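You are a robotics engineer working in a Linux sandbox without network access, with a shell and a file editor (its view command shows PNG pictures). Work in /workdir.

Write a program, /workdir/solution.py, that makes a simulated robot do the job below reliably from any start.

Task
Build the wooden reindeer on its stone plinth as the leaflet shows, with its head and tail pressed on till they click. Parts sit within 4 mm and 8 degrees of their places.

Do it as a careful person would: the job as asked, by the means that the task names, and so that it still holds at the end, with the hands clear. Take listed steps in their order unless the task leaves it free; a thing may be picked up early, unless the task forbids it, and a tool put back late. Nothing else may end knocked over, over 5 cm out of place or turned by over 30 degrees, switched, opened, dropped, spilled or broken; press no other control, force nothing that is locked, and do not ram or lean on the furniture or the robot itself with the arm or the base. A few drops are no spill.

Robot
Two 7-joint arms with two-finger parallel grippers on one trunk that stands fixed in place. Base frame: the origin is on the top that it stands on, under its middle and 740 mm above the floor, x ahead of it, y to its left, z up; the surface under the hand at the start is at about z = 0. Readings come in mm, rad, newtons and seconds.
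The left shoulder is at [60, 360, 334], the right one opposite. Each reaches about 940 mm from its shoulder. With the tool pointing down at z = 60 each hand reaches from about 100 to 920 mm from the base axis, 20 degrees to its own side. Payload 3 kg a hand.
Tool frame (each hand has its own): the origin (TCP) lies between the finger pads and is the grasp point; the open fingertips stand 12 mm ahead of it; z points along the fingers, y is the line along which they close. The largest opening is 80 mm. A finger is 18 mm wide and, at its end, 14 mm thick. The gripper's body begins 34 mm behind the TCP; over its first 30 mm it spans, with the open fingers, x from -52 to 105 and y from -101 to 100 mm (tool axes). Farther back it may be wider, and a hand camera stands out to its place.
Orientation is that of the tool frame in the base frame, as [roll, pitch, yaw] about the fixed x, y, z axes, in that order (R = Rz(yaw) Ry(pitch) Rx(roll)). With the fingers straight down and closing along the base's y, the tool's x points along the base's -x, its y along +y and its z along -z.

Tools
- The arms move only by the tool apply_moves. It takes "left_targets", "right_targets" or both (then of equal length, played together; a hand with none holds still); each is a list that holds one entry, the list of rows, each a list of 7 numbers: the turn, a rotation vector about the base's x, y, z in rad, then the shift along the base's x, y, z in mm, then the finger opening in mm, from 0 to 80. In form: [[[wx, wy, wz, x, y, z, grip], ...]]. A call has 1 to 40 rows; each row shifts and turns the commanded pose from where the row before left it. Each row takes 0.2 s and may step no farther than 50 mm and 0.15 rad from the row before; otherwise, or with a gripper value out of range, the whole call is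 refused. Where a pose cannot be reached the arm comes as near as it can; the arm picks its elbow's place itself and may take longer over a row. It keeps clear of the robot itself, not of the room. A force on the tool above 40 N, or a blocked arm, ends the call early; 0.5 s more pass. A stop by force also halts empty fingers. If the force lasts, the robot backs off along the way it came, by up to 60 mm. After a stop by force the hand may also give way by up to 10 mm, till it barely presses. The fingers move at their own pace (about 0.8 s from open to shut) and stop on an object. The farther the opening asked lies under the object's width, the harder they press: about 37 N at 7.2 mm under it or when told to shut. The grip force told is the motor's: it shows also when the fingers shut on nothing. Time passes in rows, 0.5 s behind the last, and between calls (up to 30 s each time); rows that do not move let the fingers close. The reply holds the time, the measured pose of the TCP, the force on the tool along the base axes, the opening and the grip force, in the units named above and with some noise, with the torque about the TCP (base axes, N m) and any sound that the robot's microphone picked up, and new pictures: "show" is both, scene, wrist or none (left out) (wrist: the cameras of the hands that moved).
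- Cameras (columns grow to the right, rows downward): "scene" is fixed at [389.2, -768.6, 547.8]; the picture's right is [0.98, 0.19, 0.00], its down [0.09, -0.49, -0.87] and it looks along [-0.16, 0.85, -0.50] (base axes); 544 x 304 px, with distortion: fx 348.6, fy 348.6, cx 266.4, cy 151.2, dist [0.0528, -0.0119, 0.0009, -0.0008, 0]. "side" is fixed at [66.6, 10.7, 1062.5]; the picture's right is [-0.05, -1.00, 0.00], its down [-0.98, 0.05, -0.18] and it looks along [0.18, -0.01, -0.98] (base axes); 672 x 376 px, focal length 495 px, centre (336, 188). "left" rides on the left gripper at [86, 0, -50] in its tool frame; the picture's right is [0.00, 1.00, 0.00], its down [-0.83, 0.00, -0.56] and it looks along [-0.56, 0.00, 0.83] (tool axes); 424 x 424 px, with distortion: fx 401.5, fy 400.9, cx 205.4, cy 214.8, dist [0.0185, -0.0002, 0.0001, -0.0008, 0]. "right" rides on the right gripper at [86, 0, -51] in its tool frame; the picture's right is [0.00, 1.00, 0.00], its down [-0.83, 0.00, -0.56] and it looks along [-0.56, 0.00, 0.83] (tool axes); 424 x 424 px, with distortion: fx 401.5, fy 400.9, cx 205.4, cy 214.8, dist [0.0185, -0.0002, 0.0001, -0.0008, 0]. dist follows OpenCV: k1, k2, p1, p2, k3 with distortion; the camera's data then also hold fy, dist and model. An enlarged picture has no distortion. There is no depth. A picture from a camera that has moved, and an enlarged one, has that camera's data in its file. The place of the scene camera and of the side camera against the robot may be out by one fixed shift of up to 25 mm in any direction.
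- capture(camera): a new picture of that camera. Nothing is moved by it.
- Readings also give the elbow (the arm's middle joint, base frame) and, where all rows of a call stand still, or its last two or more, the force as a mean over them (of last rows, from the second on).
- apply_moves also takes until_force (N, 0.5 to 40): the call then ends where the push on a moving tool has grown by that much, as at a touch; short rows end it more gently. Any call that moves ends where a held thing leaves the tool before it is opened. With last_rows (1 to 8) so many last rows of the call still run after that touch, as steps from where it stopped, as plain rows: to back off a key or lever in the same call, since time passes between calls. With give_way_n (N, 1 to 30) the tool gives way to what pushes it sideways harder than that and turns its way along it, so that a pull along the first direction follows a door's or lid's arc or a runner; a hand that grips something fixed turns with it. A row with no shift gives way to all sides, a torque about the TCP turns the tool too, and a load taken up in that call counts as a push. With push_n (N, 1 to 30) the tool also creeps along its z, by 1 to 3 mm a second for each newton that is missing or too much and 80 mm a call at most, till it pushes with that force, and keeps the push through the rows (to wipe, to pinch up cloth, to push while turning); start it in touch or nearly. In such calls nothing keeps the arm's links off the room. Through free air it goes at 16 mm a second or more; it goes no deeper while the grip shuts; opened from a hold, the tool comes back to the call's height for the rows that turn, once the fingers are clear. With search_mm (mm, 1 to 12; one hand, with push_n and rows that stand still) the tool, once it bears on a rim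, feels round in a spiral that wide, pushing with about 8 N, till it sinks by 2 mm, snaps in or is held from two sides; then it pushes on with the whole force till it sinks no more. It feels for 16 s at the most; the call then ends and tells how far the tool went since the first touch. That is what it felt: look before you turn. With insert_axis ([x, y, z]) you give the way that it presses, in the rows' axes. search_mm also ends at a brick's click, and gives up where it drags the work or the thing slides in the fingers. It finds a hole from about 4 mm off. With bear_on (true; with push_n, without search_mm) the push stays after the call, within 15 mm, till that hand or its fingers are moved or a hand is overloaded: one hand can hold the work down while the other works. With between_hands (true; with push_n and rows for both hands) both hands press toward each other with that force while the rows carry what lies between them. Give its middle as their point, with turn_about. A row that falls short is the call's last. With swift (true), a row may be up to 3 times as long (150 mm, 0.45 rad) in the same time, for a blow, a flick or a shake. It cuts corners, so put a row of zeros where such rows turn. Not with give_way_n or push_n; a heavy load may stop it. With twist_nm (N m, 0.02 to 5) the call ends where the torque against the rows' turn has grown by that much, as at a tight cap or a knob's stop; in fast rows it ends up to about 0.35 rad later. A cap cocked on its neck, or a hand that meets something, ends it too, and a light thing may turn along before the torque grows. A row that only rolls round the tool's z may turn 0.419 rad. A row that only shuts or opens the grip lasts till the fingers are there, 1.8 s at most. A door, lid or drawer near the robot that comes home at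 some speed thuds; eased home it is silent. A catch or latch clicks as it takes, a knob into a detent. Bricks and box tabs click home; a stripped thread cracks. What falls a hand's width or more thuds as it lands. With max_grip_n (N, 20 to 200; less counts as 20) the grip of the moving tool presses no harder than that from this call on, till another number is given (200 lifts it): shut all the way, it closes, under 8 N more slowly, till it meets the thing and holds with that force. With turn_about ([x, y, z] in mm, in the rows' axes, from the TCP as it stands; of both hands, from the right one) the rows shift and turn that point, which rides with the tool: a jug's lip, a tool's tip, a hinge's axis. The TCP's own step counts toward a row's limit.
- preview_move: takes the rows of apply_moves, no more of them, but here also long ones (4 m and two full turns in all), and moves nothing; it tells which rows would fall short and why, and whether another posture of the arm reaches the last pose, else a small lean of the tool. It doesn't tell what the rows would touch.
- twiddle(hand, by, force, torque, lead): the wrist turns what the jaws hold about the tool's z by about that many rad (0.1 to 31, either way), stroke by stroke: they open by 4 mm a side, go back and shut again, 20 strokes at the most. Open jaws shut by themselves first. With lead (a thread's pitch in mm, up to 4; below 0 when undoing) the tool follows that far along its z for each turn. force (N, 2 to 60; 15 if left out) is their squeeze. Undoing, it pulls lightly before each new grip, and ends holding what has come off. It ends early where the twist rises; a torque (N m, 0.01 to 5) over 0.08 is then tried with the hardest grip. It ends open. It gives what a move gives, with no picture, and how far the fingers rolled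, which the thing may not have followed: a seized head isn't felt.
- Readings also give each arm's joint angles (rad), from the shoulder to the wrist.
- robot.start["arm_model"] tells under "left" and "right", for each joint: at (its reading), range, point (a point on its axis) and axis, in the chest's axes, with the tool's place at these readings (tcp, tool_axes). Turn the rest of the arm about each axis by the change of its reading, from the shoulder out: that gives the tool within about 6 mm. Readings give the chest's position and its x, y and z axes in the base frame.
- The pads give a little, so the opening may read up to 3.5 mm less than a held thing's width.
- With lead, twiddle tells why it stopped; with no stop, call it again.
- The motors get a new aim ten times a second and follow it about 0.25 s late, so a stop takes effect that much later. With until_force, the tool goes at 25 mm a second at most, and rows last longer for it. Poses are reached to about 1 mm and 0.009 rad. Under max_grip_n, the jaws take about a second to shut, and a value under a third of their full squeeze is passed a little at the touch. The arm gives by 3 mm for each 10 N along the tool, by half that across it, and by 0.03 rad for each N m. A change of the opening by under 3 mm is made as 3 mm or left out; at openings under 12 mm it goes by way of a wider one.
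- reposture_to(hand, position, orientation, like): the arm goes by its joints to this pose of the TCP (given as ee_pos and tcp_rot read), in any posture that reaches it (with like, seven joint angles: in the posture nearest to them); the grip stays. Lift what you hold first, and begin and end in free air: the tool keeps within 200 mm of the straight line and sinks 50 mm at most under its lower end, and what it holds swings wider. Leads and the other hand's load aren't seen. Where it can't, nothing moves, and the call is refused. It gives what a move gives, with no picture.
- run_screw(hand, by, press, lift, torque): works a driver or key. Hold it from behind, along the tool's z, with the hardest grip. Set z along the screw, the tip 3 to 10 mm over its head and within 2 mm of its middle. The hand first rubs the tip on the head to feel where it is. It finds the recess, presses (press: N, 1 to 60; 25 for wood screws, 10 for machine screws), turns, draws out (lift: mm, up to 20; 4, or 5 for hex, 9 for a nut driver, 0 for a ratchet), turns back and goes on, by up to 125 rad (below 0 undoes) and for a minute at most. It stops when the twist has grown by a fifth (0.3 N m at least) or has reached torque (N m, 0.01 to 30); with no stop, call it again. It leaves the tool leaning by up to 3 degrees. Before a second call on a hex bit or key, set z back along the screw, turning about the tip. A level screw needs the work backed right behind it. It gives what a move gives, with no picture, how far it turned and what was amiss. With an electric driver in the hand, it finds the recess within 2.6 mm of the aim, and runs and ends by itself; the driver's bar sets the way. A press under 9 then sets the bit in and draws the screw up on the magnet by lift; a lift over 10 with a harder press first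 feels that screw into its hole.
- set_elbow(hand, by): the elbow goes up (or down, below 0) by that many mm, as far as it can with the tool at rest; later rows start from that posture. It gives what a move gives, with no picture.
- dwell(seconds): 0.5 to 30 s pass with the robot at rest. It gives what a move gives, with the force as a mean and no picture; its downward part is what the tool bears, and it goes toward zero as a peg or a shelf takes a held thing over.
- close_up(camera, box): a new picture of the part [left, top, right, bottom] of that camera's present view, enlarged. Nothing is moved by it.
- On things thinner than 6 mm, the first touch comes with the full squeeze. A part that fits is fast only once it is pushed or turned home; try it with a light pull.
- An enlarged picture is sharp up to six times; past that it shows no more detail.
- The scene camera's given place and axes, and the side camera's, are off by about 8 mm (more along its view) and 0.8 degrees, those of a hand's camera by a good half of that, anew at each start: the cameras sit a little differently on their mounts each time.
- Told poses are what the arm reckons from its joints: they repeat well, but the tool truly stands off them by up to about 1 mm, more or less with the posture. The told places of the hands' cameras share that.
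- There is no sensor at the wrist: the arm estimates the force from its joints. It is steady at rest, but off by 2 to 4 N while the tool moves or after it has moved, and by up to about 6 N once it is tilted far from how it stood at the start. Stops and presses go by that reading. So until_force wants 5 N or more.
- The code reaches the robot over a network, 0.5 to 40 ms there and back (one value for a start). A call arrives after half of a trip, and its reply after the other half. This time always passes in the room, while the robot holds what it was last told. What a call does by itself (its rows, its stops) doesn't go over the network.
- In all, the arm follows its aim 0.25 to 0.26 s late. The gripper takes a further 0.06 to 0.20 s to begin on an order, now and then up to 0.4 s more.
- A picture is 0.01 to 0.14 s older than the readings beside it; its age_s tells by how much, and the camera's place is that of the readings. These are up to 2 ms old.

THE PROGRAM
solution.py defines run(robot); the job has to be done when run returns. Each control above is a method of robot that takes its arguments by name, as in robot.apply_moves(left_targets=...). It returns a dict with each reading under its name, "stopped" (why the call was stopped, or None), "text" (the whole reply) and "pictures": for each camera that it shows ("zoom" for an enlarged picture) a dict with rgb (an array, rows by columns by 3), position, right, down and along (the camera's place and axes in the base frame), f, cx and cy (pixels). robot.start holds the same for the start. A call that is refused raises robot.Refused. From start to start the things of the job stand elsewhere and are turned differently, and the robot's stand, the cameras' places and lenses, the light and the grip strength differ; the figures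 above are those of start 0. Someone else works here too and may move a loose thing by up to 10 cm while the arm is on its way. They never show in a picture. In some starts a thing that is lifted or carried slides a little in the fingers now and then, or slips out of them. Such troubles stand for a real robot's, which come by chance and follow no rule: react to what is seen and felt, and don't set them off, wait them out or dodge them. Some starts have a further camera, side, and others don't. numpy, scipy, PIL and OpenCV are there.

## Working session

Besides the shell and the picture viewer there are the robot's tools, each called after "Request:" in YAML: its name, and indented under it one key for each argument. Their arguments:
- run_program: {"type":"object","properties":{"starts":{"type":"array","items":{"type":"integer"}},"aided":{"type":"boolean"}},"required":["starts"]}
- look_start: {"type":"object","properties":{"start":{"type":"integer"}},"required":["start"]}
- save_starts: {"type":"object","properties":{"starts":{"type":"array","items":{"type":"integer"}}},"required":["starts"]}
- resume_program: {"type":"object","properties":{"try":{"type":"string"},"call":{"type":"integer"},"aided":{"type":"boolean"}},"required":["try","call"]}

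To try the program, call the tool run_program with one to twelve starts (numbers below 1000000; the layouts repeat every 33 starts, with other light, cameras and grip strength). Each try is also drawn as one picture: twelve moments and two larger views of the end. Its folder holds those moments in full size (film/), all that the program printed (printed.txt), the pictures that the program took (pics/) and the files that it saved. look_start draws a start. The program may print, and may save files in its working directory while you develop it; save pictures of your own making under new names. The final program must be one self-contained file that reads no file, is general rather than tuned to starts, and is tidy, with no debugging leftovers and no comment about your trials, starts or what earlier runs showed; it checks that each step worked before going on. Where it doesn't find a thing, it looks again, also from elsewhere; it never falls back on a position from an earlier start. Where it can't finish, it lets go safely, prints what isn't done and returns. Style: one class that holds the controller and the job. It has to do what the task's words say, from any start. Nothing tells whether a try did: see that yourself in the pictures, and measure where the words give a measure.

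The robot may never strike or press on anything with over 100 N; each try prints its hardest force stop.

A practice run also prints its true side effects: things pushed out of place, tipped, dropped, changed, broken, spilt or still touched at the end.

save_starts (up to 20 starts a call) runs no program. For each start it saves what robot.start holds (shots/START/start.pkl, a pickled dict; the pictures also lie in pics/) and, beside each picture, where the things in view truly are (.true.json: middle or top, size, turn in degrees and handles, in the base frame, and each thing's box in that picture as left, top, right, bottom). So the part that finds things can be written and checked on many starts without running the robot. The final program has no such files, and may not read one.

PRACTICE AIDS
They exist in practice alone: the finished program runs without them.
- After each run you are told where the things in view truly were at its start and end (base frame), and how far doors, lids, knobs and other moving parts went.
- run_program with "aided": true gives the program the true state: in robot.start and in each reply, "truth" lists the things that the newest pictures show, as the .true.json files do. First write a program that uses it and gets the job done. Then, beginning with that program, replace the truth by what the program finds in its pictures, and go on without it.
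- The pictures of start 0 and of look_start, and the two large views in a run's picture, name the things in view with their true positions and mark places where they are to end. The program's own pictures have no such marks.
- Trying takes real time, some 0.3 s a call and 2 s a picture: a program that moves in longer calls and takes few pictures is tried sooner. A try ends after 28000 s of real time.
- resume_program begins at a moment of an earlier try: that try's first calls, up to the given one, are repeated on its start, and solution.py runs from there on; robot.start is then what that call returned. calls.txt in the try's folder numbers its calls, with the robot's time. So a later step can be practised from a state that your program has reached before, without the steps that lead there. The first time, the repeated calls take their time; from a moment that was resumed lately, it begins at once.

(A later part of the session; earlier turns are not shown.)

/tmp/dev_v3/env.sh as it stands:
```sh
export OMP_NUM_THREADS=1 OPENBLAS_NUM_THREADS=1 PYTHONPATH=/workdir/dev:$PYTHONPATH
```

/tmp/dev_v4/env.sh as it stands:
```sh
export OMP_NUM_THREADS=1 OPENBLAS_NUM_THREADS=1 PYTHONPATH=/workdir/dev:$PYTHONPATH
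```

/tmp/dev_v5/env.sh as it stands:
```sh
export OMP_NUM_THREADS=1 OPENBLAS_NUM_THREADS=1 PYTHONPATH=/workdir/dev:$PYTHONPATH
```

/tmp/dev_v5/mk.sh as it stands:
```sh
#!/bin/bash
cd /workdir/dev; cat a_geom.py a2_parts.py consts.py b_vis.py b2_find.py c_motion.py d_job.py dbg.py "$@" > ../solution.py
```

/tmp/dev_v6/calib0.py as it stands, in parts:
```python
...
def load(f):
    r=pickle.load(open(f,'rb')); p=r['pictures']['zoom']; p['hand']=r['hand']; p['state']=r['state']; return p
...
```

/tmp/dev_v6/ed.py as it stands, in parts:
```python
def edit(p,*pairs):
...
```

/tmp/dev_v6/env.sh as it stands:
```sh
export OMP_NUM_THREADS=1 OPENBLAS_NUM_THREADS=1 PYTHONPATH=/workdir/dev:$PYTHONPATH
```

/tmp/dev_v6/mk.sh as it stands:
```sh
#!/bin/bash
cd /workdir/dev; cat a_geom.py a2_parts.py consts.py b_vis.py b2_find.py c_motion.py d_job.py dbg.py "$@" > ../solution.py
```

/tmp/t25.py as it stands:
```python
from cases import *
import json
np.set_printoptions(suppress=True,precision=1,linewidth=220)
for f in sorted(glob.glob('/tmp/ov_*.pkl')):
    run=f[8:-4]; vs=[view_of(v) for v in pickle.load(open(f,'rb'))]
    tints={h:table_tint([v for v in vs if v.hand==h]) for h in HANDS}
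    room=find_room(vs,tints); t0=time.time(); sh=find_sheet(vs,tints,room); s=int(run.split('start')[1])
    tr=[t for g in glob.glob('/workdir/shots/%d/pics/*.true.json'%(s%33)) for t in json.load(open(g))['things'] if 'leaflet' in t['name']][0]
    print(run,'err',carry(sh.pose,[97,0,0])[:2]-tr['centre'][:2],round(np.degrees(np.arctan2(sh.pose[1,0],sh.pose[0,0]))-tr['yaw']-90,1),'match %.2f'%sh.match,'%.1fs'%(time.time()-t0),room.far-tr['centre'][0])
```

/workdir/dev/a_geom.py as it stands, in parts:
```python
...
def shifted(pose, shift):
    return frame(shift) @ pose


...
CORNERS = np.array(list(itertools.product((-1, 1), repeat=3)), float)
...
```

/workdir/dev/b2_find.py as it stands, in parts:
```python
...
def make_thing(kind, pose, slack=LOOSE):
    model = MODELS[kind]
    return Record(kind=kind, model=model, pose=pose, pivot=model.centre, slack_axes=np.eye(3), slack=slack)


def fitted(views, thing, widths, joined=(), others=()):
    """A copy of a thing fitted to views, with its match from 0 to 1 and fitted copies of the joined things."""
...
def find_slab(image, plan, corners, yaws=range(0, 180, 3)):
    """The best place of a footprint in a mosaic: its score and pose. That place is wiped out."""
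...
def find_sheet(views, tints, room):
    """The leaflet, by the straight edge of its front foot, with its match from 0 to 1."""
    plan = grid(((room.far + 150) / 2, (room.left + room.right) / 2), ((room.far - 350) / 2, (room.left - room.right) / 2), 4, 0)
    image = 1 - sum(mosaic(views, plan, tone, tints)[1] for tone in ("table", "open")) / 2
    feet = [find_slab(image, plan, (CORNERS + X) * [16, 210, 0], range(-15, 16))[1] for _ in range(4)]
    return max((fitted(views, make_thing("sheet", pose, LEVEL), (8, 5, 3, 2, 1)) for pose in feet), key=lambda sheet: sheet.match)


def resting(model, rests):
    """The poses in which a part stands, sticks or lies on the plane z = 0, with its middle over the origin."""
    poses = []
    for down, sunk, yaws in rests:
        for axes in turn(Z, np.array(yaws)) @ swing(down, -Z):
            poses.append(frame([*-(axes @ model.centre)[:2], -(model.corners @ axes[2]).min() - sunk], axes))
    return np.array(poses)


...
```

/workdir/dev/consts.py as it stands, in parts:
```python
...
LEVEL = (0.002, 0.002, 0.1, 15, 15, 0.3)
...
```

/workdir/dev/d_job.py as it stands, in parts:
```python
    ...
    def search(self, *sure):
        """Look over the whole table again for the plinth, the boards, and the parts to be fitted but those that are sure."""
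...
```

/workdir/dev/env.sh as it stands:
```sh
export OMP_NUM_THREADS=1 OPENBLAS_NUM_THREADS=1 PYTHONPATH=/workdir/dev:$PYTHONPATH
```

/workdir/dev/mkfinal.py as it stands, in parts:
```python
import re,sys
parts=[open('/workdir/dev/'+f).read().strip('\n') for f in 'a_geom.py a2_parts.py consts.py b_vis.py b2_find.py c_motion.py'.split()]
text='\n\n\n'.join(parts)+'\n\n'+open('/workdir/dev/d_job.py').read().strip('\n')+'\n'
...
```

```bash
cd /workdir && . dev/env.sh && cd dev && cat consts.py && cat b_vis.py && grep -n "sheet" -A8 a2_parts.py | head -60
```

```text
# ---------------------------------------------------------------- the kit

PLINTH_TOP, BOARD_TOP = 22.0, 18.0
FLOORS = (0, BOARD_TOP)
ORDER = ("leg", "leg", "body", "collar", "head", "antler", "antler", "tail")
MODELS = {"plinth": plinth_shape(), "board": board_shape(), "sheet": sheet_shape(), "leg": leg_shape(), "body": body_shape(),
          "collar": collar_shape(), "head": head_shape(), "antler": antler_shape(), "tail": tail_shape()}
ROUND, HALF_ROUND = range(0, 360, 15), range(0, 180, 15)
SAME, FLIPPED, SPUN = (frame(axes=turn(Z, yaws)) for yaws in ([0], [0, 180], ROUND))

# tone: the material that gives it away.        twins: its symmetries.
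# rests: (what points down, how deep it sticks in a board, yaws).
# lays: the sides on which it may be laid down, the handiest first.
# holds: (point, closing axis, width, how far the pads may sit off the point, cost).
# parent, seats: where it belongs.              tips: its points that meet the parent first.
# depth: how far it slides home from there.     clicks: whether it has to be pressed till it clicks.
PARTS = {
    "leg": Record(
        tone="wood", twins=FLIPPED, rests=[(-Z, 14, HALF_ROUND), (X, 0, ROUND), (Y, 0, ROUND)],
        lays=[X], holds=[((0, 0, 58), X, 16, 7, 0), ((0, 0, 48), Y, 44, 9, 0.8), ((0, 0, 22), Y, 43, 9, 1.5)],
        parent="plinth", seats=frame([[-40, 0, 0], [40, 0, 0]]), tips=[(0, -15, -14), (0, 15, -14)], depth=14, clicks=False),
    "body": Record(
        tone="wood", twins=SAME, rests=[(-Z, 0, ROUND), (Y, 0, ROUND), (-Y, 0, ROUND), ((-0.4, 0, 0.9), 0, ROUND)],
        lays=[-Z, Y, -Y], holds=[((-3, 0, 22), Y, 42, 9, 0), ((-3, 0, 20), Z, 40, 9, 1), ((43, 0, 57), X, 20, 5, 3)],
        parent="plinth", seats=frame([0, 0, 70]) @ FLIPPED, tips=[(-40, 0, 0), (40, 0, 0)], depth=14, clicks=False),
    "collar": Record(
        tone="red", twins=np.vstack([SPUN, frame(axes=turn(X, 180)) @ SPUN]),
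        rests=[(-Z, 0, [0]), ((0.4, 0, -0.9), 0, ROUND), ((1, 0, -1), 0, ROUND), (X, 0, HALF_ROUND)],
        lays=[-Z, X], holds=[((0, 0, 0), Y, 36, 7, 0), ((-9, 0, 0), Z, 12, 7, 2)],
        parent="body", seats=frame([[43, 0, 46]]), tips=[(0, 0, -6)], depth=43, clicks=False),
    "head": Record(
        tone="wood", twins=SAME,
        rests=[(-Z, 0, ROUND), (Z, 0, ROUND), (-X, 0, ROUND), ((0, 0.9, -0.45), 0, ROUND), ((0, -0.9, -0.45), 0, ROUND)],
        lays=[-Z, -X, Z], holds=[((2, 0, 15), Y, 34, 9, 0), ((3, 0, 16), Z, 32, 7, 1), ((16.5, 0, 17.3), X, 69, 4, 1.5)],
        parent="body", seats=frame([[43, 0, 72]]), tips=[(0, 0, 0)], depth=11, clicks=True),
    "antler": Record(
        tone="white", twins=SAME, rests=[(-Z, 12, ROUND), (X, 0, ROUND), (-X, 0, ROUND)],
        lays=[X, -X], holds=[((0, 17, 39), X, 6, 6, 0), ((0, 8, 22), (0, 0.826, -0.564), 5.2, 9, 2)],
        parent="head", seats=frame([[-2, 8.5, 32], [-2, -8.5, 32]]) @ FLIPPED, tips=[(0, 0, -12)], depth=12, clicks=False),
    "tail": Record(
        tone="white", twins=SPUN, rests=[(-Z, 12, [0]), (X, 0, ROUND)],
        lays=[X], holds=[((0, 0, 11.5), Y, 17, 6, 0), ((0, 0, 8), Z, 40, 6, 2)],
        parent="body", seats=frame([[-48, 0, 40]]), tips=[(0, 0, -12)], depth=12, clicks=True)}

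# Any way up, for a part that has fallen and leans on something.
TUMBLED = [(down, 0, ROUND) for down in itertools.product(range(-2, 3), repeat=3) if np.abs(down).max() == 2]

# How far a fit may move a thing: three turns (rad) and three shifts (mm).
LOOSE = (0.15, 0.15, 0.3, 10, 10, 6)
LEVEL = (0.002, 0.002, 0.1, 15, 15, 0.3)
KNOWN = (0.02, 0.02, 0.04, 3, 3, 0.7)
RESTING = (0.03, 0.03, 0.1, 4, 4, 0.15)
TRIM = (0.001, 0.001, 0.008, 2, 2, 0.15)
SEATED = (0.05, 0.05, 0.1, 2, 2, 3)
HELD = (0.015, 0.12, 0.015, 4, 1, 4)
FIRM = (0.005, 0.02, 0.005, 0.5, 0.3, 0.5)
# The same for a built part against the others, for all of them together, for a view, and for a camera on its hand.
PLAY = (0.01, 0.01, 0.02, 0.6, 0.6, 0.5)
SWAY = (0.003, 0.003, 0.01, 1.5, 1.5, 0.8)
VIEW_SLACK = (0.002, 0.002, 0.002, 0.8, 0.8, 0.8)
MOUNT_SLACK = (0.012, 0.012, 0.012, 8, 8, 8)

# How a part may have turned and slid between the pads, along the tool's axes.
SLIPS = [(0, tilt, 0, x, 0, z) for tilt in (0, -0.12, 0.12, -0.35, 0.35, -0.6, 0.6)
         for x in (0, -5, 5) for z in (0, -5, 5, 10, 15)]

# Ways to slant a downward tool about its level closing axis.
SLANTS = np.arange(-60, 61, 15)

BLUSH = np.array([0.83, -0.55])
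APPROACH, LIFT, ABOVE_PARTS = 45.0, 60.0, 112.0
ATTEMPTS = 24

# ---------------------------------------------------------------- pictures

def make_view(picture, hand):
    """An enlarged picture with its told camera pose, as brightness and two colour differences."""
    u, _, v = np.linalg.svd(np.array([picture["right"], picture["down"], picture["along"]]).T)
    red, green, blue = picture["rgb"].astype(np.float32).transpose(2, 0, 1)
    colours = np.dstack([(red + green + blue) / 3, red - green, (red + green) / 2 - blue])
    told = frame(picture["position"], u @ v)
    return Record(hand=hand, told=told, pose=told, rgb=picture["rgb"], colours=cv2.GaussianBlur(colours, (0, 0), 0.8),
                  f=picture["f"], centre=np.array([picture["cx"], picture["cy"]]), blinds=[])


def project(view, points):
    local = (points - view.pose[:3, 3]) @ view.pose[:3, :3]
    return view.f * local[..., :2] / np.maximum(local[..., 2:], 1) + view.centre


def unproject(view, pixel, height):
    """Where a pixel's ray meets a level plane."""
    ray = view.pose[:3, :3] @ np.r_[(pixel - view.centre) / view.f, 1]
    return view.pose[:3, 3] + ray * (height - view.pose[2, 3]) / ray[2]


def sample(image, pixels):
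    pixels = pixels.astype(np.float32)
    return cv2.remap(image, pixels[..., 0], pixels[..., 1], cv2.INTER_LINEAR, borderMode=cv2.BORDER_REPLICATE)


def outline(view, model, pose, others=()):
    """The contour samples of a thing that a view shows, with their outward normals in the picture."""
    eye = view.pose[:3, 3]
    facing = (model.faces * (carry(inverse(pose), eye) - model.points)[:, None]).sum(2)
    index = np.flatnonzero(facing[:, 0] * facing[:, 1] < 0)
    points = carry(pose, model.points[index])
    pixels = project(view, points)
    keep = ((pixels > 4) & (pixels < np.array(view.colours.shape[1::-1]) - 5)).all(1)
    for blind, at, margin in [(model, pose, -0.2), *others, *view.blinds]:
        keep[keep] = ~hidden(points[keep], eye, blind, at, margin)
    index, points, pixels = index[keep], points[keep], pixels[keep]
    across = np.cross(model.tangents[index] @ pose[:3, :3].T, unit(points - eye))
    foreshortening = np.linalg.norm(across, axis=1)
    across *= np.sign((across * (model.faces[index].sum(1) @ pose[:3, :3].T)).sum(1))[:, None]
    flat = (across @ view.pose[:3, :3])[:, :2]
    depth = (points - eye) @ view.pose[:3, 2]
    return Record(points=points, pixels=pixels, normals=unit(flat), tones=model.tones[index], scale=view.f / depth,
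                  across=across / np.maximum(np.linalg.norm(flat, axis=1), 1e-9)[:, None],
                  weights=np.minimum(model.lengths[index] * foreshortening, 2.0))


def find_edges(view, line, reach):
    """Along each contour normal: where the picture has edges (mm outward), and how clear they are."""
    steps = np.arange(-reach - 2, reach + 3)
    tangents = line.normals[:, ::-1] * [-1, 1]
    rays = line.pixels[:, None] + steps[:, None] * line.normals[:, None]
    profile = sum(sample(view.colours, rays + k * tangents[:, None]) for k in (-2, 0, 2)) / 3
    change = profile[:, 2:] - profile[:, :-2]
    level = profile[:, 1:-1, :1] + 12
    change[..., 1:] -= change[..., :1] * profile[:, 1:-1, 1:] / level
    slope = np.linalg.norm(change * [1, 2.5, 2.0], axis=2)
    before, peak, after = slope[:, :-2], slope[:, 1:-1], slope[:, 2:]
    is_peak = (peak >= before) & (peak > after)
    offsets = steps[2:-2] + 0.5 * (before - after) / np.minimum(before - 2 * peak + after, -1e-9) * is_peak
    contrast = is_peak * peak / level[:, 1:-1, 0]
    clarity = contrast ** 2 / (contrast ** 2 + 0.08 ** 2) * np.sqrt(contrast / contrast.max(1, keepdims=True).clip(1e-6))
    return offsets / line.scale[:, None], clarity


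def match(view, line):
    """The share of a contour that lies on clear edges."""
    if line.weights.sum() < 8:
        return 0.0
    offsets, clarity = find_edges(view, line, 4)
    width = np.hypot(0.35, 0.7 / line.scale)[:, None]
    return float((clarity * np.exp(-0.5 * (offsets / width) ** 2)).max(1) @ line.weights / line.weights.sum())


def leeway(things, joined):
    """The covariance of things' twists: each one's own slack, and the sway that joined things share with the first."""
    blocks = [np.kron(np.eye(2), thing.slack_axes) * thing.slack for thing in things]
    blocks += [np.diag(PLAY) * (1 if k else 0.1) for k in range(len(joined))]
    shared = np.zeros((len(blocks), 6, 6))
    for lever, thing in zip(shared[len(things):], joined):
        lever += np.eye(6)
        lever[3:, :3] = np.cross(np.eye(3), carry(thing.pose, thing.pivot) - joined[0].pose[:3, 3]).T
    root = np.hstack([block_diag(*blocks), shared.reshape(-1, 6) * SWAY])
    return root @ root.T


def fit(views, things, widths, joined=(), mounts=None):
    """Move things, and each view a little, till the models' contours lie on the pictures' edges.

    A thing's slack (radians and mm about its pivot, in its slack_axes) holds it to where it was expected.
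    Joined things move mostly as one. With mounts (a correction of each hand camera's place) those are fitted too.
    """
    hands = list(mounts or ())
    stiffness = np.linalg.inv(block_diag(
        leeway(things, joined), np.diag(np.array(VIEW_SLACK * len(views) + MOUNT_SLACK * len(hands), float) ** 2)))
    things = [*things, *joined]
    view_at, mount_at = 6 * len(things), 6 * (len(things) + len(views))
    expected = [thing.pose for thing in things]
    state = np.zeros(len(stiffness))
    for k, hand in enumerate(hands):
        state[mount_at + 6 * k:mount_at + 6 * k + 6] = twist_between(np.eye(4), mounts[hand])
    rest = [view.pose for view in views]
    for width in widths:
        rows, found, weights, blur = [], [], [], []
        for j, view in enumerate(views):
            for i, thing in enumerate(things):
                line = outline(view, thing.model, thing.pose, [(o.model, o.pose, -0.2) for o in things if o is not thing])
                if len(line.points) < 4:
                    continue
                spread = np.hypot(width, 0.7 / line.scale)
                offsets, clarity = find_edges(view, line, int(np.ceil(2.6 * (spread * line.scale).mean())))
                row = np.zeros((len(offsets), len(state)))
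                row[:, 6 * i:6 * i + 6] = np.hstack(
                    [np.cross(line.points - carry(thing.pose, thing.pivot), line.across), line.across])
                camera = -np.hstack([np.cross(line.points - view.pose[:3, 3], line.across) @ view.pose[:3, :3],
                                     line.across @ view.pose[:3, :3]])
                row[:, view_at + 6 * j:view_at + 6 * j + 6] = camera
                if hands:
                    k = mount_at + 6 * hands.index(view.hand)
                    row[:, k:k + 6] = camera
                rows.append(row)
                found.append((offsets, clarity))
                weights.append(line.weights / np.hypot(0.7, 1 / line.scale) ** 2)
                blur.append(spread[:, None])
        step = np.zeros(len(state))
        for _ in range(6 if rows else 0):
            normal, pull = stiffness.copy(), -stiffness @ state
            for row, (offsets, clarity), weight, spread in zip(rows, found, weights, blur):
                belief = clarity * np.exp(-0.5 * ((offsets - (row @ step)[:, None]) / spread) ** 2)
                total = belief.sum(1) + 1e-12
                trusted = row.T * (weight * total / (total + 0.15))
                normal += trusted @ row
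                pull += trusted @ ((belief * offsets).sum(1) / total)
            step = np.linalg.solve(normal, pull)
        state += step
        for i, thing in enumerate(things):
            thing.pose = nudged(expected[i], state[6 * i:6 * i + 6], carry(expected[i], thing.pivot))
        for k, hand in enumerate(hands):
            mounts[hand] = nudged(np.eye(4), state[mount_at + 6 * k:mount_at + 6 * k + 6], np.zeros(3))
        for j, view in enumerate(views):
            base = view.told @ mounts[view.hand] if hands else rest[j]
            view.pose = base @ nudged(np.eye(4), state[view_at + 6 * j:view_at + 6 * j + 6], np.zeros(3))

58:def sheet_shape():
59-    """The leaflet, which stands like a tent; the origin is the middle of its front foot."""
60-    side = ((0, 0), (90, 265), (135, 265), (195, 0))
61-    return shape([solid([[x, y, z] for y in (-210, 210) for x, z in side], "paper")],
62-                 boxes=[(frame(axes=turn(Y, 19)) @ frame([60, 0, 140]), np.array([66, 216, 146])),
63-                        (frame([145, 0, 135]), np.array([55, 216, 135]))])
64-
65-
66-@functools.lru_cache(None)
```

```bash
cd /workdir && . dev/env.sh && cat /tmp/t10.py; ls runs | tail -20; sed -n '/^19[0-9] /,/^36[0-9] /p' runs/023*252*/trace.txt | cut -c1-260 | head -70
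```

```text
import pickle,numpy as np,sys
np.set_printoptions(suppress=True,precision=2,linewidth=200)
log=pickle.load(open('/workdir/runs/%s/log.pkl'%sys.argv[1],'rb'))
for i in range(int(sys.argv[2]),int(sys.argv[3])):
    n,k,r=log[i]
    if n=='reposture_to':
        h=k['hand']; print(i,h,'goal',np.array(k['position']),np.array(k['orientation']),np.array(k['like']),'\n    got',r[h+'_ee_pos'],r[h+'_tcp_rot'],r[h+'_joint angles'],r[h+'_contact_force'],r['time_s'],r[h+'_finger_gap'])
    elif n=='apply_moves':
        h='left' if 'left_targets' in k else 'right'; print(i,h,'move',r[h+'_ee_pos'],r[h+'_tcp_rot'],r[h+'_joint angles'],r['time_s'],r[h+'_finger_gap'])
    else: print(i,n)
print(log[384][2]['text'])
020_start222
020_start230
021_start215
022_start231
022_start237
022_start238
022_start239
022_start241
022_start243
022_start247
022_start250
022_start252
022_start254
022_start258
022_start260
023_start237
023_start239
023_start241
023_start252
023_start260
192 measure: True agree [0.79] n 3 inhand [-0.3  0.2 -0.6  0.8 -0.3  0.8] off [ 0.7 -0.5  0.3 -0.5 -0.2 22.9] base [-0.   0.1  0.1  0.9  1.3 -0.3] (3s)
195 measure: True agree [0.74] n 2 inhand [-0.3  0.1 -0.4  0.5 -0.2  0.5] off [-0.  -0.1 -0.4 -0.   0.4 15.8] base [-0.   0.1  0.   1.1  0.9 -0.2] 
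198 align: h 1.2 off [-0.  -0.1  0.1  0.   0.2 15.6] 
199 lower: True [19  7  1] F [0.1 1.  1.5] gap 42.0 off [0.  0.  0.1 0.6 0.3 0. ] 
203 seen_on_seat: seen agree [0.84] n 2 off [ 0.2  0.2 -0.   0.4  0.3  0.1] 
203 fit_part: DONE body mid [328.5 -64.  133.6] rel [-0. -0. 70.] yaw -180.0 tilt 0.0 t=317
 (12s)
211 inspect: True right collar mid [ 254.9 -308.6   24. ] [ 254.9 -308.6   24. ] yaw 2.3 tilt 1.0 agree [0.85] 
211 best_plan: left cost 2.8 w 36 hold [ 2.9  0.  10.8] slant 15 15 goal [368.1 -80.9 138.1] yaw 66.9 tilt 0.1 q [ 0.81  0.94  0.5   1.6  -0.23  0.66 -1.28] [ 0.62  0.23  0.32  2.35  0.35  0.46 -1.36] (10s)
224 pick: False gap 34.8 force [ 0.  -0.4  0.1] shift [1.37 0.85 0.04] agree [0.81] 
224 fit_part: collar FALSE (13s)
236 inspect: False right collar mid [ 256.2 -307.1   15.1] [ 256.2 -307.1   15.1] yaw 32.4 tilt 0.3 agree [0.00] (11s)
254 search: [328.4 -61.3  21.9] yaw 156.8 tilt 0.1 boards ['[ 358.6 -413.1   18.3] yaw 103.6 tilt 0.1', '[350.2 234.7  18.5] yaw 90.2 tilt 0.1']
      tail [ 365. -458.   25.] tilt 0 sc 0.86
      head [ 276. -434.   31.] tilt 1 sc 0.78
      antler [ 368. -384.   37.] tilt 2 sc 0.73
      antler [ 354. -325.   40.] tilt 3 sc 0.72 (22s)
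254 fit_part: collar FALSE (33s)
272 search: [326.  -66.6  21.8] yaw 156.9 tilt 0.1 boards ['[ 358.6 -413.1   18.3] yaw 103.6 tilt 0.1', '[350.2 234.7  18.5] yaw 90.2 tilt 0.1']
      tail [ 365. -458.   25.] tilt 0 sc 0.86
      head [ 275. -435.   30.] tilt 1 sc 0.75
      antler [ 367. -385.   41.] tilt 3 sc 0.70
      antler [ 352. -327.   42.] tilt 3 sc 0.70 (27s)
272 fit_part: collar FALSE (27s)
290 search: [329.1 -62.5  21.9] yaw 156.8 tilt 0.0 boards ['[ 358.6 -413.1   18.3] yaw 103.6 tilt 0.1', '[350.2 234.7  18.5] yaw 90.2 tilt 0.1']
      head [ 275. -435.   31.] tilt 0 sc 0.75
      tail [ 365. -458.   26.] tilt 1 sc 0.86
      antler [ 366. -385.   39.] tilt 3 sc 0.70
      antler [ 352. -326.   40.] tilt 3 sc 0.73
      collar [667. -71.  17.] tilt 97 sc 0.26 (21s)
290 fit_part: collar FALSE (21s)
308 inspect: False left collar mid [618.4  50.7  13.6] [618.4  50.7  13.6] yaw 178.7 tilt 92.0 agree [0.00] (12s)
308 inspect: False right collar mid [618.4  50.7  13.6] [618.4  50.7  13.6] yaw 178.7 tilt 92.0 agree [0.00] (25s)
326 search: [329.1 -62.5  21.9] yaw 156.8 tilt 0.0 boards ['[ 358.6 -413.1   18.3] yaw 103.6 tilt 0.1', '[350.2 234.7  18.5] yaw 90.2 tilt 0.1']
      tail [ 364. -458.   27.] tilt 0 sc 0.86
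      head [ 275. -434.   29.] tilt 1 sc 0.76
      antler [ 367. -384.   40.] tilt 2 sc 0.72
      antler [ 353. -326.   42.] tilt 3 sc 0.65 (16s)
326 fit_part: collar FALSE (41s)
344 search: [329.1 -62.5  21.9] yaw 156.8 tilt 0.0 boards ['[ 358.6 -413.1   18.3] yaw 103.6 tilt 0.1', '[350.2 234.7  18.5] yaw 90.2 tilt 0.1']
      head [ 276. -434.   30.] tilt 1 sc 0.77
      tail [ 365. -458.   26.] tilt 1 sc 0.87
      antler [ 367. -385.   42.] tilt 2 sc 0.72
      antler [ 353. -326.   40.] tilt 3 sc 0.71 (23s)
344 fit_part: collar FALSE (23s)
     STOP 349 reposture_to stopped (left hand): the held thing left the tool; the commanded pose is now the measured one
     NOTE 349 [('heard', 'thud'), ('stopped (left hand)', 'the held thing left the tool; the commanded pose is now the measured one')]
349 travel: FAILED left [ 0.15 -0.33  0.18  2.18  0.09  1.66 -0.15] 
349 look: FAILED 
361 search: [328.7 -64.4  22.1] yaw 157.2 tilt 0.2 boards ['[ 358.6 -413.1   18.3] yaw 103.6 tilt 0.1', '[350.2 234.7  18.5] yaw 90.2 tilt 0.1']
```

```bash
cd /workdir && . dev/env.sh && cat > /tmp/t26.py <<'E'
import pickle,numpy as np,sys
np.set_printoptions(suppress=True,precision=2,linewidth=200)
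log=pickle.load(open('/workdir/runs/%s/log.pkl'%sys.argv[1],'rb'))
h=sys.argv[4]
for i in range(int(sys.argv[2]),int(sys.argv[3])):
    n,k,r=log[i]
    if isinstance(r,dict) and h+'_ee_pos' in r:
        t=k.get(h+'_targets')
        print(i,n,k.get('hand',''),(len(t[0]),np.round(t[0][0],2)) if t else '',{x:k[x] for x in k if 'force' in x},r[h+'_ee_pos'],'F',r[h+'_contact_force'],'gap',r[h+'_finger_gap'],'grip',r[h+'_grip_force'],'t',r['time_s'],r['stopped'])
    else: print(i,n)
E
python /tmp/t26.py 023_start252 214 232 left; python /tmp/t26.py 023_start252 344 352 left
```

```text
214 reposture_to left  {} [460.3, -12.1, 601.3] F [-1.0, -0.7, -0.5] gap 48.0 grip 0.0 t 345.6 None
215 reposture_to left  {} [445.4, -196.1, 356.0] F [0.0, -0.5, 0.7] gap 48.0 grip 0.1 t 347.2 None
216 reposture_to left  {} [267.5, -301.6, 78.3] F [1.5, -1.6, 0.3] gap 48.0 grip 0.1 t 348.9 None
217 close_up
218 preview_move
219 apply_moves  (7, array([-0.  , -0.  ,  0.  , -1.12, -0.57, -5.66, 48.  ])) {'until_force': 9} [260.2, -306.2, 38.0] F [1.0, -0.9, 1.9] gap 48.0 grip 0.0 t 351.1 None
220 apply_moves  (2, array([-0.  , -0.  ,  0.  , -0.79,  0.3 , -0.19, 48.  ])) {} [259.2, -305.8, 38.2] F [1.6, -1.8, 1.0] gap 48.0 grip 0.0 t 352.0 None
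221 apply_moves  (4, array([ 0.  , -0.  ,  0.  , -0.11, -0.13, -0.82, 48.  ])) {'until_force': 7} [258.2, -306.7, 35.5] F [0.3, -0.1, 0.6] gap 48.0 grip 0.0 t 353.4 None
222 apply_moves  (1, array([0., 0., 0., 0., 0., 0., 0.])) {} [258.6, -305.8, 35.5] F [0.7, -0.8, 1.0] gap 33.8 grip 44.3 t 354.8 None
223 apply_moves  (6, array([0. , 0. , 0. , 0. , 0. , 2.7, 0. ])) {} [258.4, -305.7, 51.7] F [2.4, -0.5, 0.9] gap 33.8 grip 44.3 t 356.5 None
224 apply_moves  (5, array([0.  , 0.  , 0.  , 0.  , 0.  , 8.76, 0.  ])) {} [258.6, -305.5, 95.5] F [0.0, -0.4, 0.1] gap 34.8 grip 0.3 t 358.1 None
225 apply_moves  (3, array([ 0.,  0.,  0.,  0.,  0., 10.,  0.])) {} [258.5, -305.5, 125.3] F [0.3, -1.4, 0.9] gap 33.6 grip 44.3 t 359.2 None
226 reposture_to left  {} [545.5, 4.7, 374.1] F [-0.7, -1.0, 0.1] gap 33.6 grip 44.2 t 361.1 None
227 reposture_to left  {} [461.2, 360.5, 571.3] F [0.7, -1.8, 0.6] gap 33.6 grip 44.1 t 363.1 None
228 reposture_to right  {} [461.5, 360.2, 571.2] F [0.5, -0.4, -0.5] gap 33.6 grip 44.0 t 365.8 None
229 close_up
230 reposture_to right  {} [461.5, 360.2, 571.2] F [0.9, -0.5, -0.5] gap 33.6 grip 44.0 t 369.6 None
231 reposture_to right  {} [461.5, 360.2, 571.2] F [0.9, -0.5, -0.5] gap 33.6 grip 44.1 t 371.5 None
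344 reposture_to right  {} [462.1, 359.9, 570.8] F [-0.3, -0.4, -1.3] gap 33.6 grip 44.1 t 603.8 None
345 reposture_to left  {} [338.4, 397.5, 387.2] F [5.4, -0.2, 0.1] gap 33.6 grip 44.2 t 627.9 None
346 close_up
347 reposture_to left  {} [405.7, 388.2, 407.2] F [1.0, -0.8, 0.7] gap 33.6 grip 44.1 t 629.2 None
348 close_up
349 reposture_to left  {} [409.3, 215.0, 407.5] F [1.8, 0.5, 1.2] gap 0.0 grip 34.0 t 631.0 stopped (left hand): the held thing left the tool; the commanded pose is now the measured one
350 reposture_to left  {} [308.2, 160.1, 396.0] F [2.6, -0.3, 0.6] gap 0.0 grip 33.5 t 632.3 None
351 close_up
```

```bash
cd /workdir && . dev/env.sh && cd dev && cp -r /workdir/dev /tmp/dev_v7 && python - <<'E'
from ed import edit
edit('b2_find.py',
('''    return max((fitted(views, make_thing("sheet", pose, LEVEL), (8, 5, 3, 2, 1)) for pose in feet), key=lambda sheet: sheet.match)
''','''    for starts in (feet, [shifted(np.eye(4), y * Y) for y in (0, -30, -15, 15, 30)]):
        pass
    return None
'''))
edit('b2_find.py',
(('    feet = [find_slab(image, plan, (CORNERS','def resting('),
'''    feet = [find_slab(image, plan, (CORNERS + X) * [16, 210, 0], range(-15, 16))[1] for _ in range(4)]
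    sheets = [fitted(views, make_thing("sheet", shifted(foot, y * Y), LEVEL), (8, 5, 3, 2, 1)) for foot in feet for y in (-20, 0, 20)]
    return max(sheets, key=lambda sheet: sheet.match)


'''))
E
sed -n '/^def find_sheet/,/^def resting/p' b2_find.py; cat ed.py; cat cases.py; ls /tmp/ov_* | wc -l
```

```text
def find_sheet(views, tints, room):
    """The leaflet, by the straight edge of its front foot, with its match from 0 to 1."""
    plan = grid(((room.far + 150) / 2, (room.left + room.right) / 2), ((room.far - 350) / 2, (room.left - room.right) / 2), 4, 0)
    image = 1 - sum(mosaic(views, plan, tone, tints)[1] for tone in ("table", "open")) / 2
    feet = [find_slab(image, plan, (CORNERS + X) * [16, 210, 0], range(-15, 16))[1] for _ in range(4)]
    sheets = [fitted(views, make_thing("sheet", shifted(foot, y * Y), LEVEL), (8, 5, 3, 2, 1)) for foot in feet for y in (-20, 0, 20)]
    return max(sheets, key=lambda sheet: sheet.match)


def resting(model, rests):
def edit(p,*pairs):
    p='/workdir/dev/'+p; s=open(p).read()
    for a,b in pairs:
        key=a[0] if isinstance(a,tuple) else a
        if s.count(key)!=1: print('EDIT FAILED',p,repr(key[:70]),s.count(key)); continue
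        if isinstance(a,tuple):
            i=s.index(a[0]); j=s.index(a[1],i) if a[1] else len(s); s=s[:i]+b+s[j:]
        else: s=s.replace(a,b)
    open(p,'w').write(s)
import sys,pickle,glob,time; sys.path.insert(0,'/workdir'); sys.path.insert(0,'/workdir/dev')
from data import *
def view_of(v):
    p=v['told']; w=make_view(dict(rgb=v['rgb'],right=p[:3,0],down=p[:3,1],along=p[:3,2],position=p[:3,3],f=v['f'],cx=v['centre'][0],cy=v['centre'][1]),v['hand'])
    w.pose=v['pose']; w.blinds=v['blinds']; return w
def cases(name,pat='*'):
    for f in sorted(glob.glob('/tmp/cases_%s.pkl'%pat)):
        for c in pickle.load(open(f,'rb')):
            if c['name']==name and c['views']!=[]:
                c=Record(**c); c.views=[view_of(v) for v in c.views or ()]; yield c

def builder(c):
    b=ReindeerBuilder.__new__(ReindeerBuilder); b.__dict__.update(c.world); b.random=np.random.default_rng(0); b.robot=Record(log=[]); return b
45
```

```bash
cd /workdir && . dev/env.sh && ./dev/mk.sh && cd dev && time python /tmp/t25.py 2>&1 | sort -t' ' -k1,1 | awk '{print}' | cut -c1-100 | tail -46
```

```text
012_start26 err [1. 4.] 0.5 match 0.65 0.9s 110.0
013_start67 err [2.6 2.4] 0.1 match 0.74 0.8s 107.0
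013_start68 err [3.8 1.3] -0.0 match 0.66 0.8s 101.0
013_start69 err [-1.8 -0.6] 0.4 match 0.74 0.8s 87.0
013_start77 err [1.4 0.8] -0.1 match 0.71 0.8s 100.0
015_start101 err [ 1.7 -2.2] -0.3 match 0.66 0.8s 97.0
015_start102 err [0.1 0.5] 0.7 match 0.75 0.8s 99.0
015_start114 err [-2.7  5.1] -0.1 match 0.66 0.8s 104.0
015_start117 err [0.5 1.4] -0.2 match 0.73 0.8s 99.0
016_start134 err [0.8 3.9] -0.1 match 0.66 0.9s 93.0
016_start135 err [ 2.4 -1.1] 0.1 match 0.75 0.8s 95.0
016_start147 err [-1.   6.5] -0.1 match 0.65 0.8s 116.0
016_start150 err [-4.1  2. ] 0.2 match 0.70 0.8s 99.0
017_start152 err [-0.3  2.6] -0.0 match 0.66 0.8s 102.0
017_start154 err [0.6 5.1] -0.2 match 0.65 0.9s 100.0
017_start158 err [2.6 5.1] 0.4 match 0.67 0.8s 102.0
017_start160 err [-5.1  1.3] 0.1 match 0.74 0.8s 115.0
018_start168 err [-0.6  1.3] 0.4 match 0.72 0.8s 103.0
018_start179 err [-1.3 -3.2] 0.1 match 0.72 0.8s 100.0
018_start189 err [-1.7 -1.9] 0.6 match 0.75 0.8s 103.0
018_start190 err [ -0.8 -14.1] -0.0 match 0.67 0.8s 99.0
019_start200 err [-2.9 -6.9] -0.2 match 0.66 0.8s 97.0
019_start201 err [2.5 0.8] 0.1 match 0.74 0.8s 95.0
019_start203 err [-5.9  9.3] 0.0 match 0.62 0.8s 97.0
019_start216 err [-0.3  7.2] -0.1 match 0.72 0.8s 107.0
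019_start228 err [-1.  -1.7] -0.5 match 0.75 0.8s 123.0
019_start229 err [-4.2 18.5] -0.0 match 0.56 0.8s 95.0
020_start202 err [-3.8 -0.8] 0.6 match 0.64 0.8s 86.0
020_start207 err [ 0.3 -4. ] 0.5 match 0.57 0.8s 99.0
020_start211 err [ 2.2 -2.1] 0.1 match 0.69 0.8s 112.0
020_start215 err [ 7.1 -0.8] 0.0 match 0.67 0.8s 99.0
020_start222 err [-0.4 -1.7] 0.7 match 0.71 0.8s 103.0
020_start230 err [-3.2  2.8] 0.0 match 0.71 0.8s 100.0
022_start231 err [-0.5 -2.5] 0.3 match 0.71 0.8s 103.0
022_start238 err [2.3 2.5] 0.2 match 0.76 0.8s 109.0
022_start243 err [6.8 0.5] 0.3 match 0.65 0.8s 109.0
022_start247 err [4.5 0.7] 0.3 match 0.80 0.8s 117.0
022_start250 err [6.7 0.4] -0.2 match 0.73 0.8s 107.0
022_start254 err [1.3 0.1] -0.1 match 0.71 0.8s 95.0
022_start258 err [ 3.4 -3.5] -0.3 match 0.72 0.9s 92.0
023_start237 err [ 3.2 -4.2] -0.2 match 0.70 0.8s 115.0
023_start239 err [-10.4   0.7] -0.4 match 0.65 0.7s 100.0
023_start241 err [4.1 2.3] 0.3 match 0.75 0.8s 105.0
023_start252 err [0.8 2.9] -0.6 match 0.66 0.8s 112.0
023_start260 err [ 1.2 -3.7] 0.1 match 0.74 0.8s 118.0
real	0m42.024s
user	0m40.232s
sys	0m0.505s
```

```bash
cd /workdir && . dev/env.sh && cd dev && python - <<'E'
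from ed import edit
edit('b2_find.py',
(('    sheets = [fitted(views, make_thing("sheet"','def resting('),
'''    starts = [make_thing("sheet", shifted(foot, y * Y), LEVEL) for foot in feet for y in range(-30, 31, 15)]
    return max((fitted(views, start, (8, 5, 3, 2, 1)) for start in starts), key=lambda sheet: sheet.match)


'''))
E
./mk.sh; python /tmp/t25.py 2>&1 | python -c "
import sys,re
for l in sys.stdin:
    e=[float(x) for x in re.search(r'\[(.*)\]',l).group(1).split()]
    if max(map(abs,e))>6: print(l.strip())"
```

```text
015_start114 err [-3.   6.8] -0.1 match 0.68 1.0s 104.0
018_start190 err [ -0.8 -14.1] -0.0 match 0.67 1.0s 99.0
019_start203 err [-3.2  7.6] 0.2 match 0.62 0.9s 97.0
019_start229 err [-3.6 11.5] -0.1 match 0.59 1.0s 95.0
022_start243 err [6.8 0.9] 0.3 match 0.65 1.1s 109.0
022_start250 err [6.8 0.2] -0.2 match 0.73 0.9s 107.0
023_start239 err [-10.6   1.2] -0.4 match 0.65 1.0s 100.0
```

```bash
cd /workdir && . dev/env.sh && cd dev && sed 's/^    tints=/    for v in vs: v.pose=v.told\n    tints=/' /tmp/t25.py > /tmp/t25b.py && python /tmp/t25b.py 2>&1 | cut -c1-70 | awk '{printf "%s | ", $0; if (NR%2==0) print ""}'
```

```text
012_start26 err [ 0.5 -1.5] 0.5 match 0.66 1.1s 110.0 | 013_start67 err [2.6 2.4] 0.1 match 0.74 1.0s 107.0 | 
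013_start68 err [3.9 2.6] -0.1 match 0.65 1.0s 101.0 | 013_start69 err [-1.7 -0.1] 0.4 match 0.73 1.1s 87.0 | 
013_start77 err [1.4 0.8] -0.1 match 0.71 1.0s 100.0 | 015_start101 err [ 1.7 -2.2] -0.3 match 0.66 1.0s 97.0 | 
015_start102 err [0.1 0.5] 0.7 match 0.75 1.0s 99.0 | 015_start114 err [-3.   6.8] -0.1 match 0.68 1.0s 104.0 | 
015_start117 err [0.5 0.1] -0.2 match 0.73 1.0s 99.0 | 016_start134 err [0.9 4.5] -0.1 match 0.66 1.0s 93.0 | 
016_start135 err [ 2.4 -1.1] 0.1 match 0.75 1.0s 95.0 | 016_start147 err [-0.5  3.1] -0.0 match 0.65 1.0s 116.0 | 
016_start150 err [-4.1  2. ] 0.2 match 0.70 1.0s 99.0 | 017_start152 err [-0.4 -0.1] -0.0 match 0.67 1.0s 102.0 | 
017_start154 err [0.6 5.1] -0.2 match 0.65 0.9s 100.0 | 017_start158 err [2.7 5.7] 0.4 match 0.66 1.0s 102.0 | 
017_start160 err [-5.1  1.3] 0.1 match 0.74 1.0s 115.0 | 018_start168 err [-0.6  2. ] 0.4 match 0.72 1.0s 103.0 | 
018_start179 err [-1.3 -4.8] 0.0 match 0.72 1.0s 100.0 | 018_start189 err [-1.7 -2.9] 0.6 match 0.75 1.0s 103.0 | 
018_start190 err [ -0.8 -14.1] -0.0 match 0.67 1.1s 99.0 | 019_start200 err [-2.2 -1.6] -0.2 match 0.66 1.1s 97.0 | 
019_start201 err [2.5 0.8] 0.1 match 0.74 1.1s 95.0 | 019_start203 err [-3.2  7.6] 0.2 match 0.62 0.9s 97.0 | 
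019_start216 err [-0.1  4.1] -0.1 match 0.73 1.1s 107.0 | 019_start228 err [-1.1  0.9] -0.5 match 0.75 1.0s 123.0 | 
019_start229 err [-3.6 11.5] -0.1 match 0.59 1.0s 95.0 | 020_start202 err [-3.7  0.3] 0.5 match 0.64 1.1s 86.0 | 
020_start207 err [ 0.3 -3.4] 0.5 match 0.57 0.9s 99.0 | 020_start211 err [2.  1.4] 0.1 match 0.69 1.0s 112.0 | 
020_start215 err [ 5.3 -2.4] 0.1 match 0.68 1.0s 99.0 | 020_start222 err [-0.4 -1.7] 0.7 match 0.71 0.9s 103.0 | 
020_start230 err [-3.4  5. ] 0.0 match 0.71 0.9s 100.0 | 022_start231 err [-0.5 -2.5] 0.3 match 0.71 1.0s 103.0 | 
022_start238 err [2.3 2.4] 0.2 match 0.76 1.0s 109.0 | 022_start243 err [6.8 0.9] 0.3 match 0.65 1.0s 109.0 | 
022_start247 err [4.5 0.8] 0.3 match 0.80 1.0s 117.0 | 022_start250 err [6.8 0.2] -0.2 match 0.73 0.9s 107.0 | 
022_start254 err [1.9 4.1] -0.1 match 0.71 1.0s 95.0 | 022_start258 err [ 3.4 -2.2] -0.3 match 0.72 1.0s 92.0 | 
023_start237 err [ 3.2 -4.2] -0.2 match 0.70 0.9s 115.0 | 023_start239 err [-10.6   1.2] -0.4 match 0.65 1.0s 100.0 | 
023_start241 err [4.1 2.3] 0.3 match 0.75 1.1s 105.0 | 023_start252 err [0.5 0.7] -0.5 match 0.65 1.0s 112.0 | 
023_start260 err [ 1.3 -4.9] 0.2 match 0.74 1.1s 118.0 | 
```

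```bash
cd /workdir && . dev/env.sh && cd dev && grep -n "def link_balls" -A16 a*.py && grep -n "def solve" -A22 a*.py && sed -n '/--- looking/,/def go_to_best/p' c_motion.py && grep -n "^[A-Z_, ]* = " a2_parts.py a_geom.py | cut -c1-200
```

```text
a2_parts.py:153:def link_balls(arm, joints):
a2_parts.py-154-    """Tool poses, and the arm as balls from the shoulder to the fingers: centres and radii."""
a2_parts.py-155-    tool, points, axes = forward(arm, joints)
a2_parts.py-156-    shoulder, upper, elbow, wrist = (points[:, i] for i in (1, 2, 3, 4))
a2_parts.py-157-    forearm = axes[:, 4] * np.sign(((wrist - elbow) * axes[:, 4]).sum(1))[:, None]
a2_parts.py-158-    balls = [(shoulder + 68 * axes[:, 1], 64), (shoulder - 68 * axes[:, 1], 64), (shoulder, 66),
a2_parts.py-159-             (0.7 * shoulder + 0.3 * upper, 62), (0.35 * shoulder + 0.65 * upper, 62),
a2_parts.py-160-             (elbow + 52 * axes[:, 3], 60), (elbow - 52 * axes[:, 3], 60), (wrist - 310 * forearm, 62),
a2_parts.py-161-             (wrist - 230 * forearm, 60), (wrist - 120 * forearm + 45 * axes[:, 5], 55),
a2_parts.py-162-             (wrist - 120 * forearm - 45 * axes[:, 5], 55), (wrist + 68 * axes[:, 5], 56),
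a2_parts.py-163-             (wrist - 68 * axes[:, 5], 56), (wrist, 58)]
a2_parts.py-164-    on_tool = np.vstack([WRIST_BALLS, BULK_BALLS])
a2_parts.py-165-    centres = np.concatenate([np.stack([c for c, _ in balls], 1), carry(tool, on_tool[:, :3])], 1)
a2_parts.py-166-    return tool, centres, np.r_[[r for _, r in balls], on_tool[:, 3]]
a2_parts.py-167-
a2_parts.py-168-
a2_parts.py-169-def distance(centres, radii, obstacles, cap=40.0):
a2_parts.py:129:def solve(arm, goals, joints, rounds=30):
a2_parts.py-130-    """Postures near the given ones that reach the goal poses, and which of them do."""
a2_parts.py-131-    low, high = arm.low + JOINT_MARGINS, arm.high - JOINT_MARGINS
a2_parts.py-132-    joints, miss = np.clip(joints, low, high), np.full(len(joints), np.inf)
a2_parts.py-133-    live = np.arange(len(joints))
a2_parts.py-134-    for _ in range(rounds):
a2_parts.py-135-        tool, points, directions = forward(arm, joints[live])
a2_parts.py-136-        error = np.hstack([(goals[live, :3, 3] - tool[:, :3, 3]) / 300,
a2_parts.py-137-                           spin_of(goals[live, :3, :3] @ tool[:, :3, :3].transpose(0, 2, 1))])
a2_parts.py-138-        miss[live] = np.linalg.norm(error, axis=1)
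a2_parts.py-139-        busy = miss[live] > 5e-4
a2_parts.py-140-        if not busy.any():
a2_parts.py-141-            break
a2_parts.py-142-        jacobian = np.concatenate([np.cross(directions, tool[:, None, :3, 3] - points) / 300, directions], 2)[busy]
a2_parts.py-143-        live, error = live[busy], error[busy]
a2_parts.py-144-        error *= np.minimum(1, 0.7 / miss[live])[:, None]
a2_parts.py-145-        for _ in range(2):
a2_parts.py-146-            damped = jacobian.transpose(0, 2, 1) @ jacobian + 2e-3 * np.eye(6)
a2_parts.py-147-            step = (jacobian @ np.linalg.solve(damped, error[..., None]))[..., 0]
a2_parts.py-148-            jacobian = jacobian * ~((joints[live] <= low) & (step < 0) | (joints[live] >= high) & (step > 0))[..., None]
a2_parts.py-149-        joints[live] = np.clip(joints[live] + step, low, high)
a2_parts.py-150-    return joints, miss < 2e-3
a2_parts.py-151-
    # ------------------------------------------------------------ looking

    def camera(self, hand, tool=None):
        return (self.tool(hand) if tool is None else tool) @ self.told_mount[hand] @ self.mounts[hand]

    def snap(self, hand, target=None, size=0):
        """A picture from a hand's camera, enlarged so as to span a size (mm) round a target."""
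        height, width = self.lens["rgb"].shape[:2]
        half, middle = min(height, width) / 2, np.array([width, height]) / 2
        if target is not None:
            local = carry(inverse(self.camera(hand)), target)
            scale = self.lens["f"] / max(local[2], 30)
            half = np.clip(scale * size / 2, half / 4, half)
            middle = np.clip(local[:2] * scale + [self.lens["cx"], self.lens["cy"]], half, 2 * middle - half)
        corner = np.floor(middle - half).astype(int)
        box = [*corner.tolist(), *(corner + int(2 * half)).tolist()]
        view = make_view(self.robot.close_up(camera=hand, box=box)["pictures"]["zoom"], hand)
        view.pose = view.told @ self.mounts[hand]
        view.blinds = [(hand_shape(round(self.gap(h)), h != hand), self.tool(h), 1.2 if h == hand else 2.0) for h in HANDS]
        return view

    def view_poses(self, hand, target, directions, ranges, rolls):
        """Tool poses whose camera looks at a target from directions, distances and rolls; with the direction of each."""
        toward = -unit(directions)
        right = unit(np.cross(Z + 1e-3 * X, -toward))
        axes = np.stack([right, np.cross(toward, right), toward], -1)
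        cameras = (frame(target, axes)[:, None, None] @ frame(-np.outer(ranges, Z))[:, None] @ frame(axes=turn(Z, rolls)))
        return cameras.reshape(-1, 4, 4) @ inverse(self.camera(hand, np.eye(4))), np.repeat(
            np.arange(len(toward)), len(ranges) * len(rolls))

    def go_to_best(self, hand, tools, costs, obstacles=None, sink=0):
a2_parts.py:91:REST_POSTURE = np.array([0, -0.1, 0, 2.3, 0, 0.8, -0.6])
a2_parts.py:92:PARKED = np.array([0, -0.6, 0, 2.1, 0, 1.4, 0])
a2_parts.py:93:JOINT_MARGINS = np.array([0.12] * 6 + [0.24])
a2_parts.py:94:JOINT_COSTS = np.array([0.4, 0.6, 0.6, 0.2, 0.45, 0.3, 0.15])
a2_parts.py:96:PALM_BALLS = np.array([(x, y, -39, 5) for x in (-14, 0, 14) for y in np.linspace(-96, 96, 17)]
a2_parts.py:101:WRIST_BALLS = np.array([(0, 0, -250, 50), (0, 0, -207, 56), (0, 0, -165, 50), (0, 0, -130, 46), (0, 64, -134, 29)], float)
a2_parts.py:102:BULK_BALLS = np.array([(0, y, -70, 38) for y in (-68, -34, 0, 34, 68)]
a2_parts.py:104:HAND_MARKS = np.array([(0, 0, 12), (0, 100, -40), (0, -100, -40), (93, 0, -67)], float)
a_geom.py:19:X, Y, Z = np.eye(3)
a_geom.py:20:HANDS = ("left", "right")
a_geom.py:21:OTHER = {"left": "right", "right": "left"}
a_geom.py:99:CORNERS = np.array(list(itertools.product((-1, 1), repeat=3)), float)
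```

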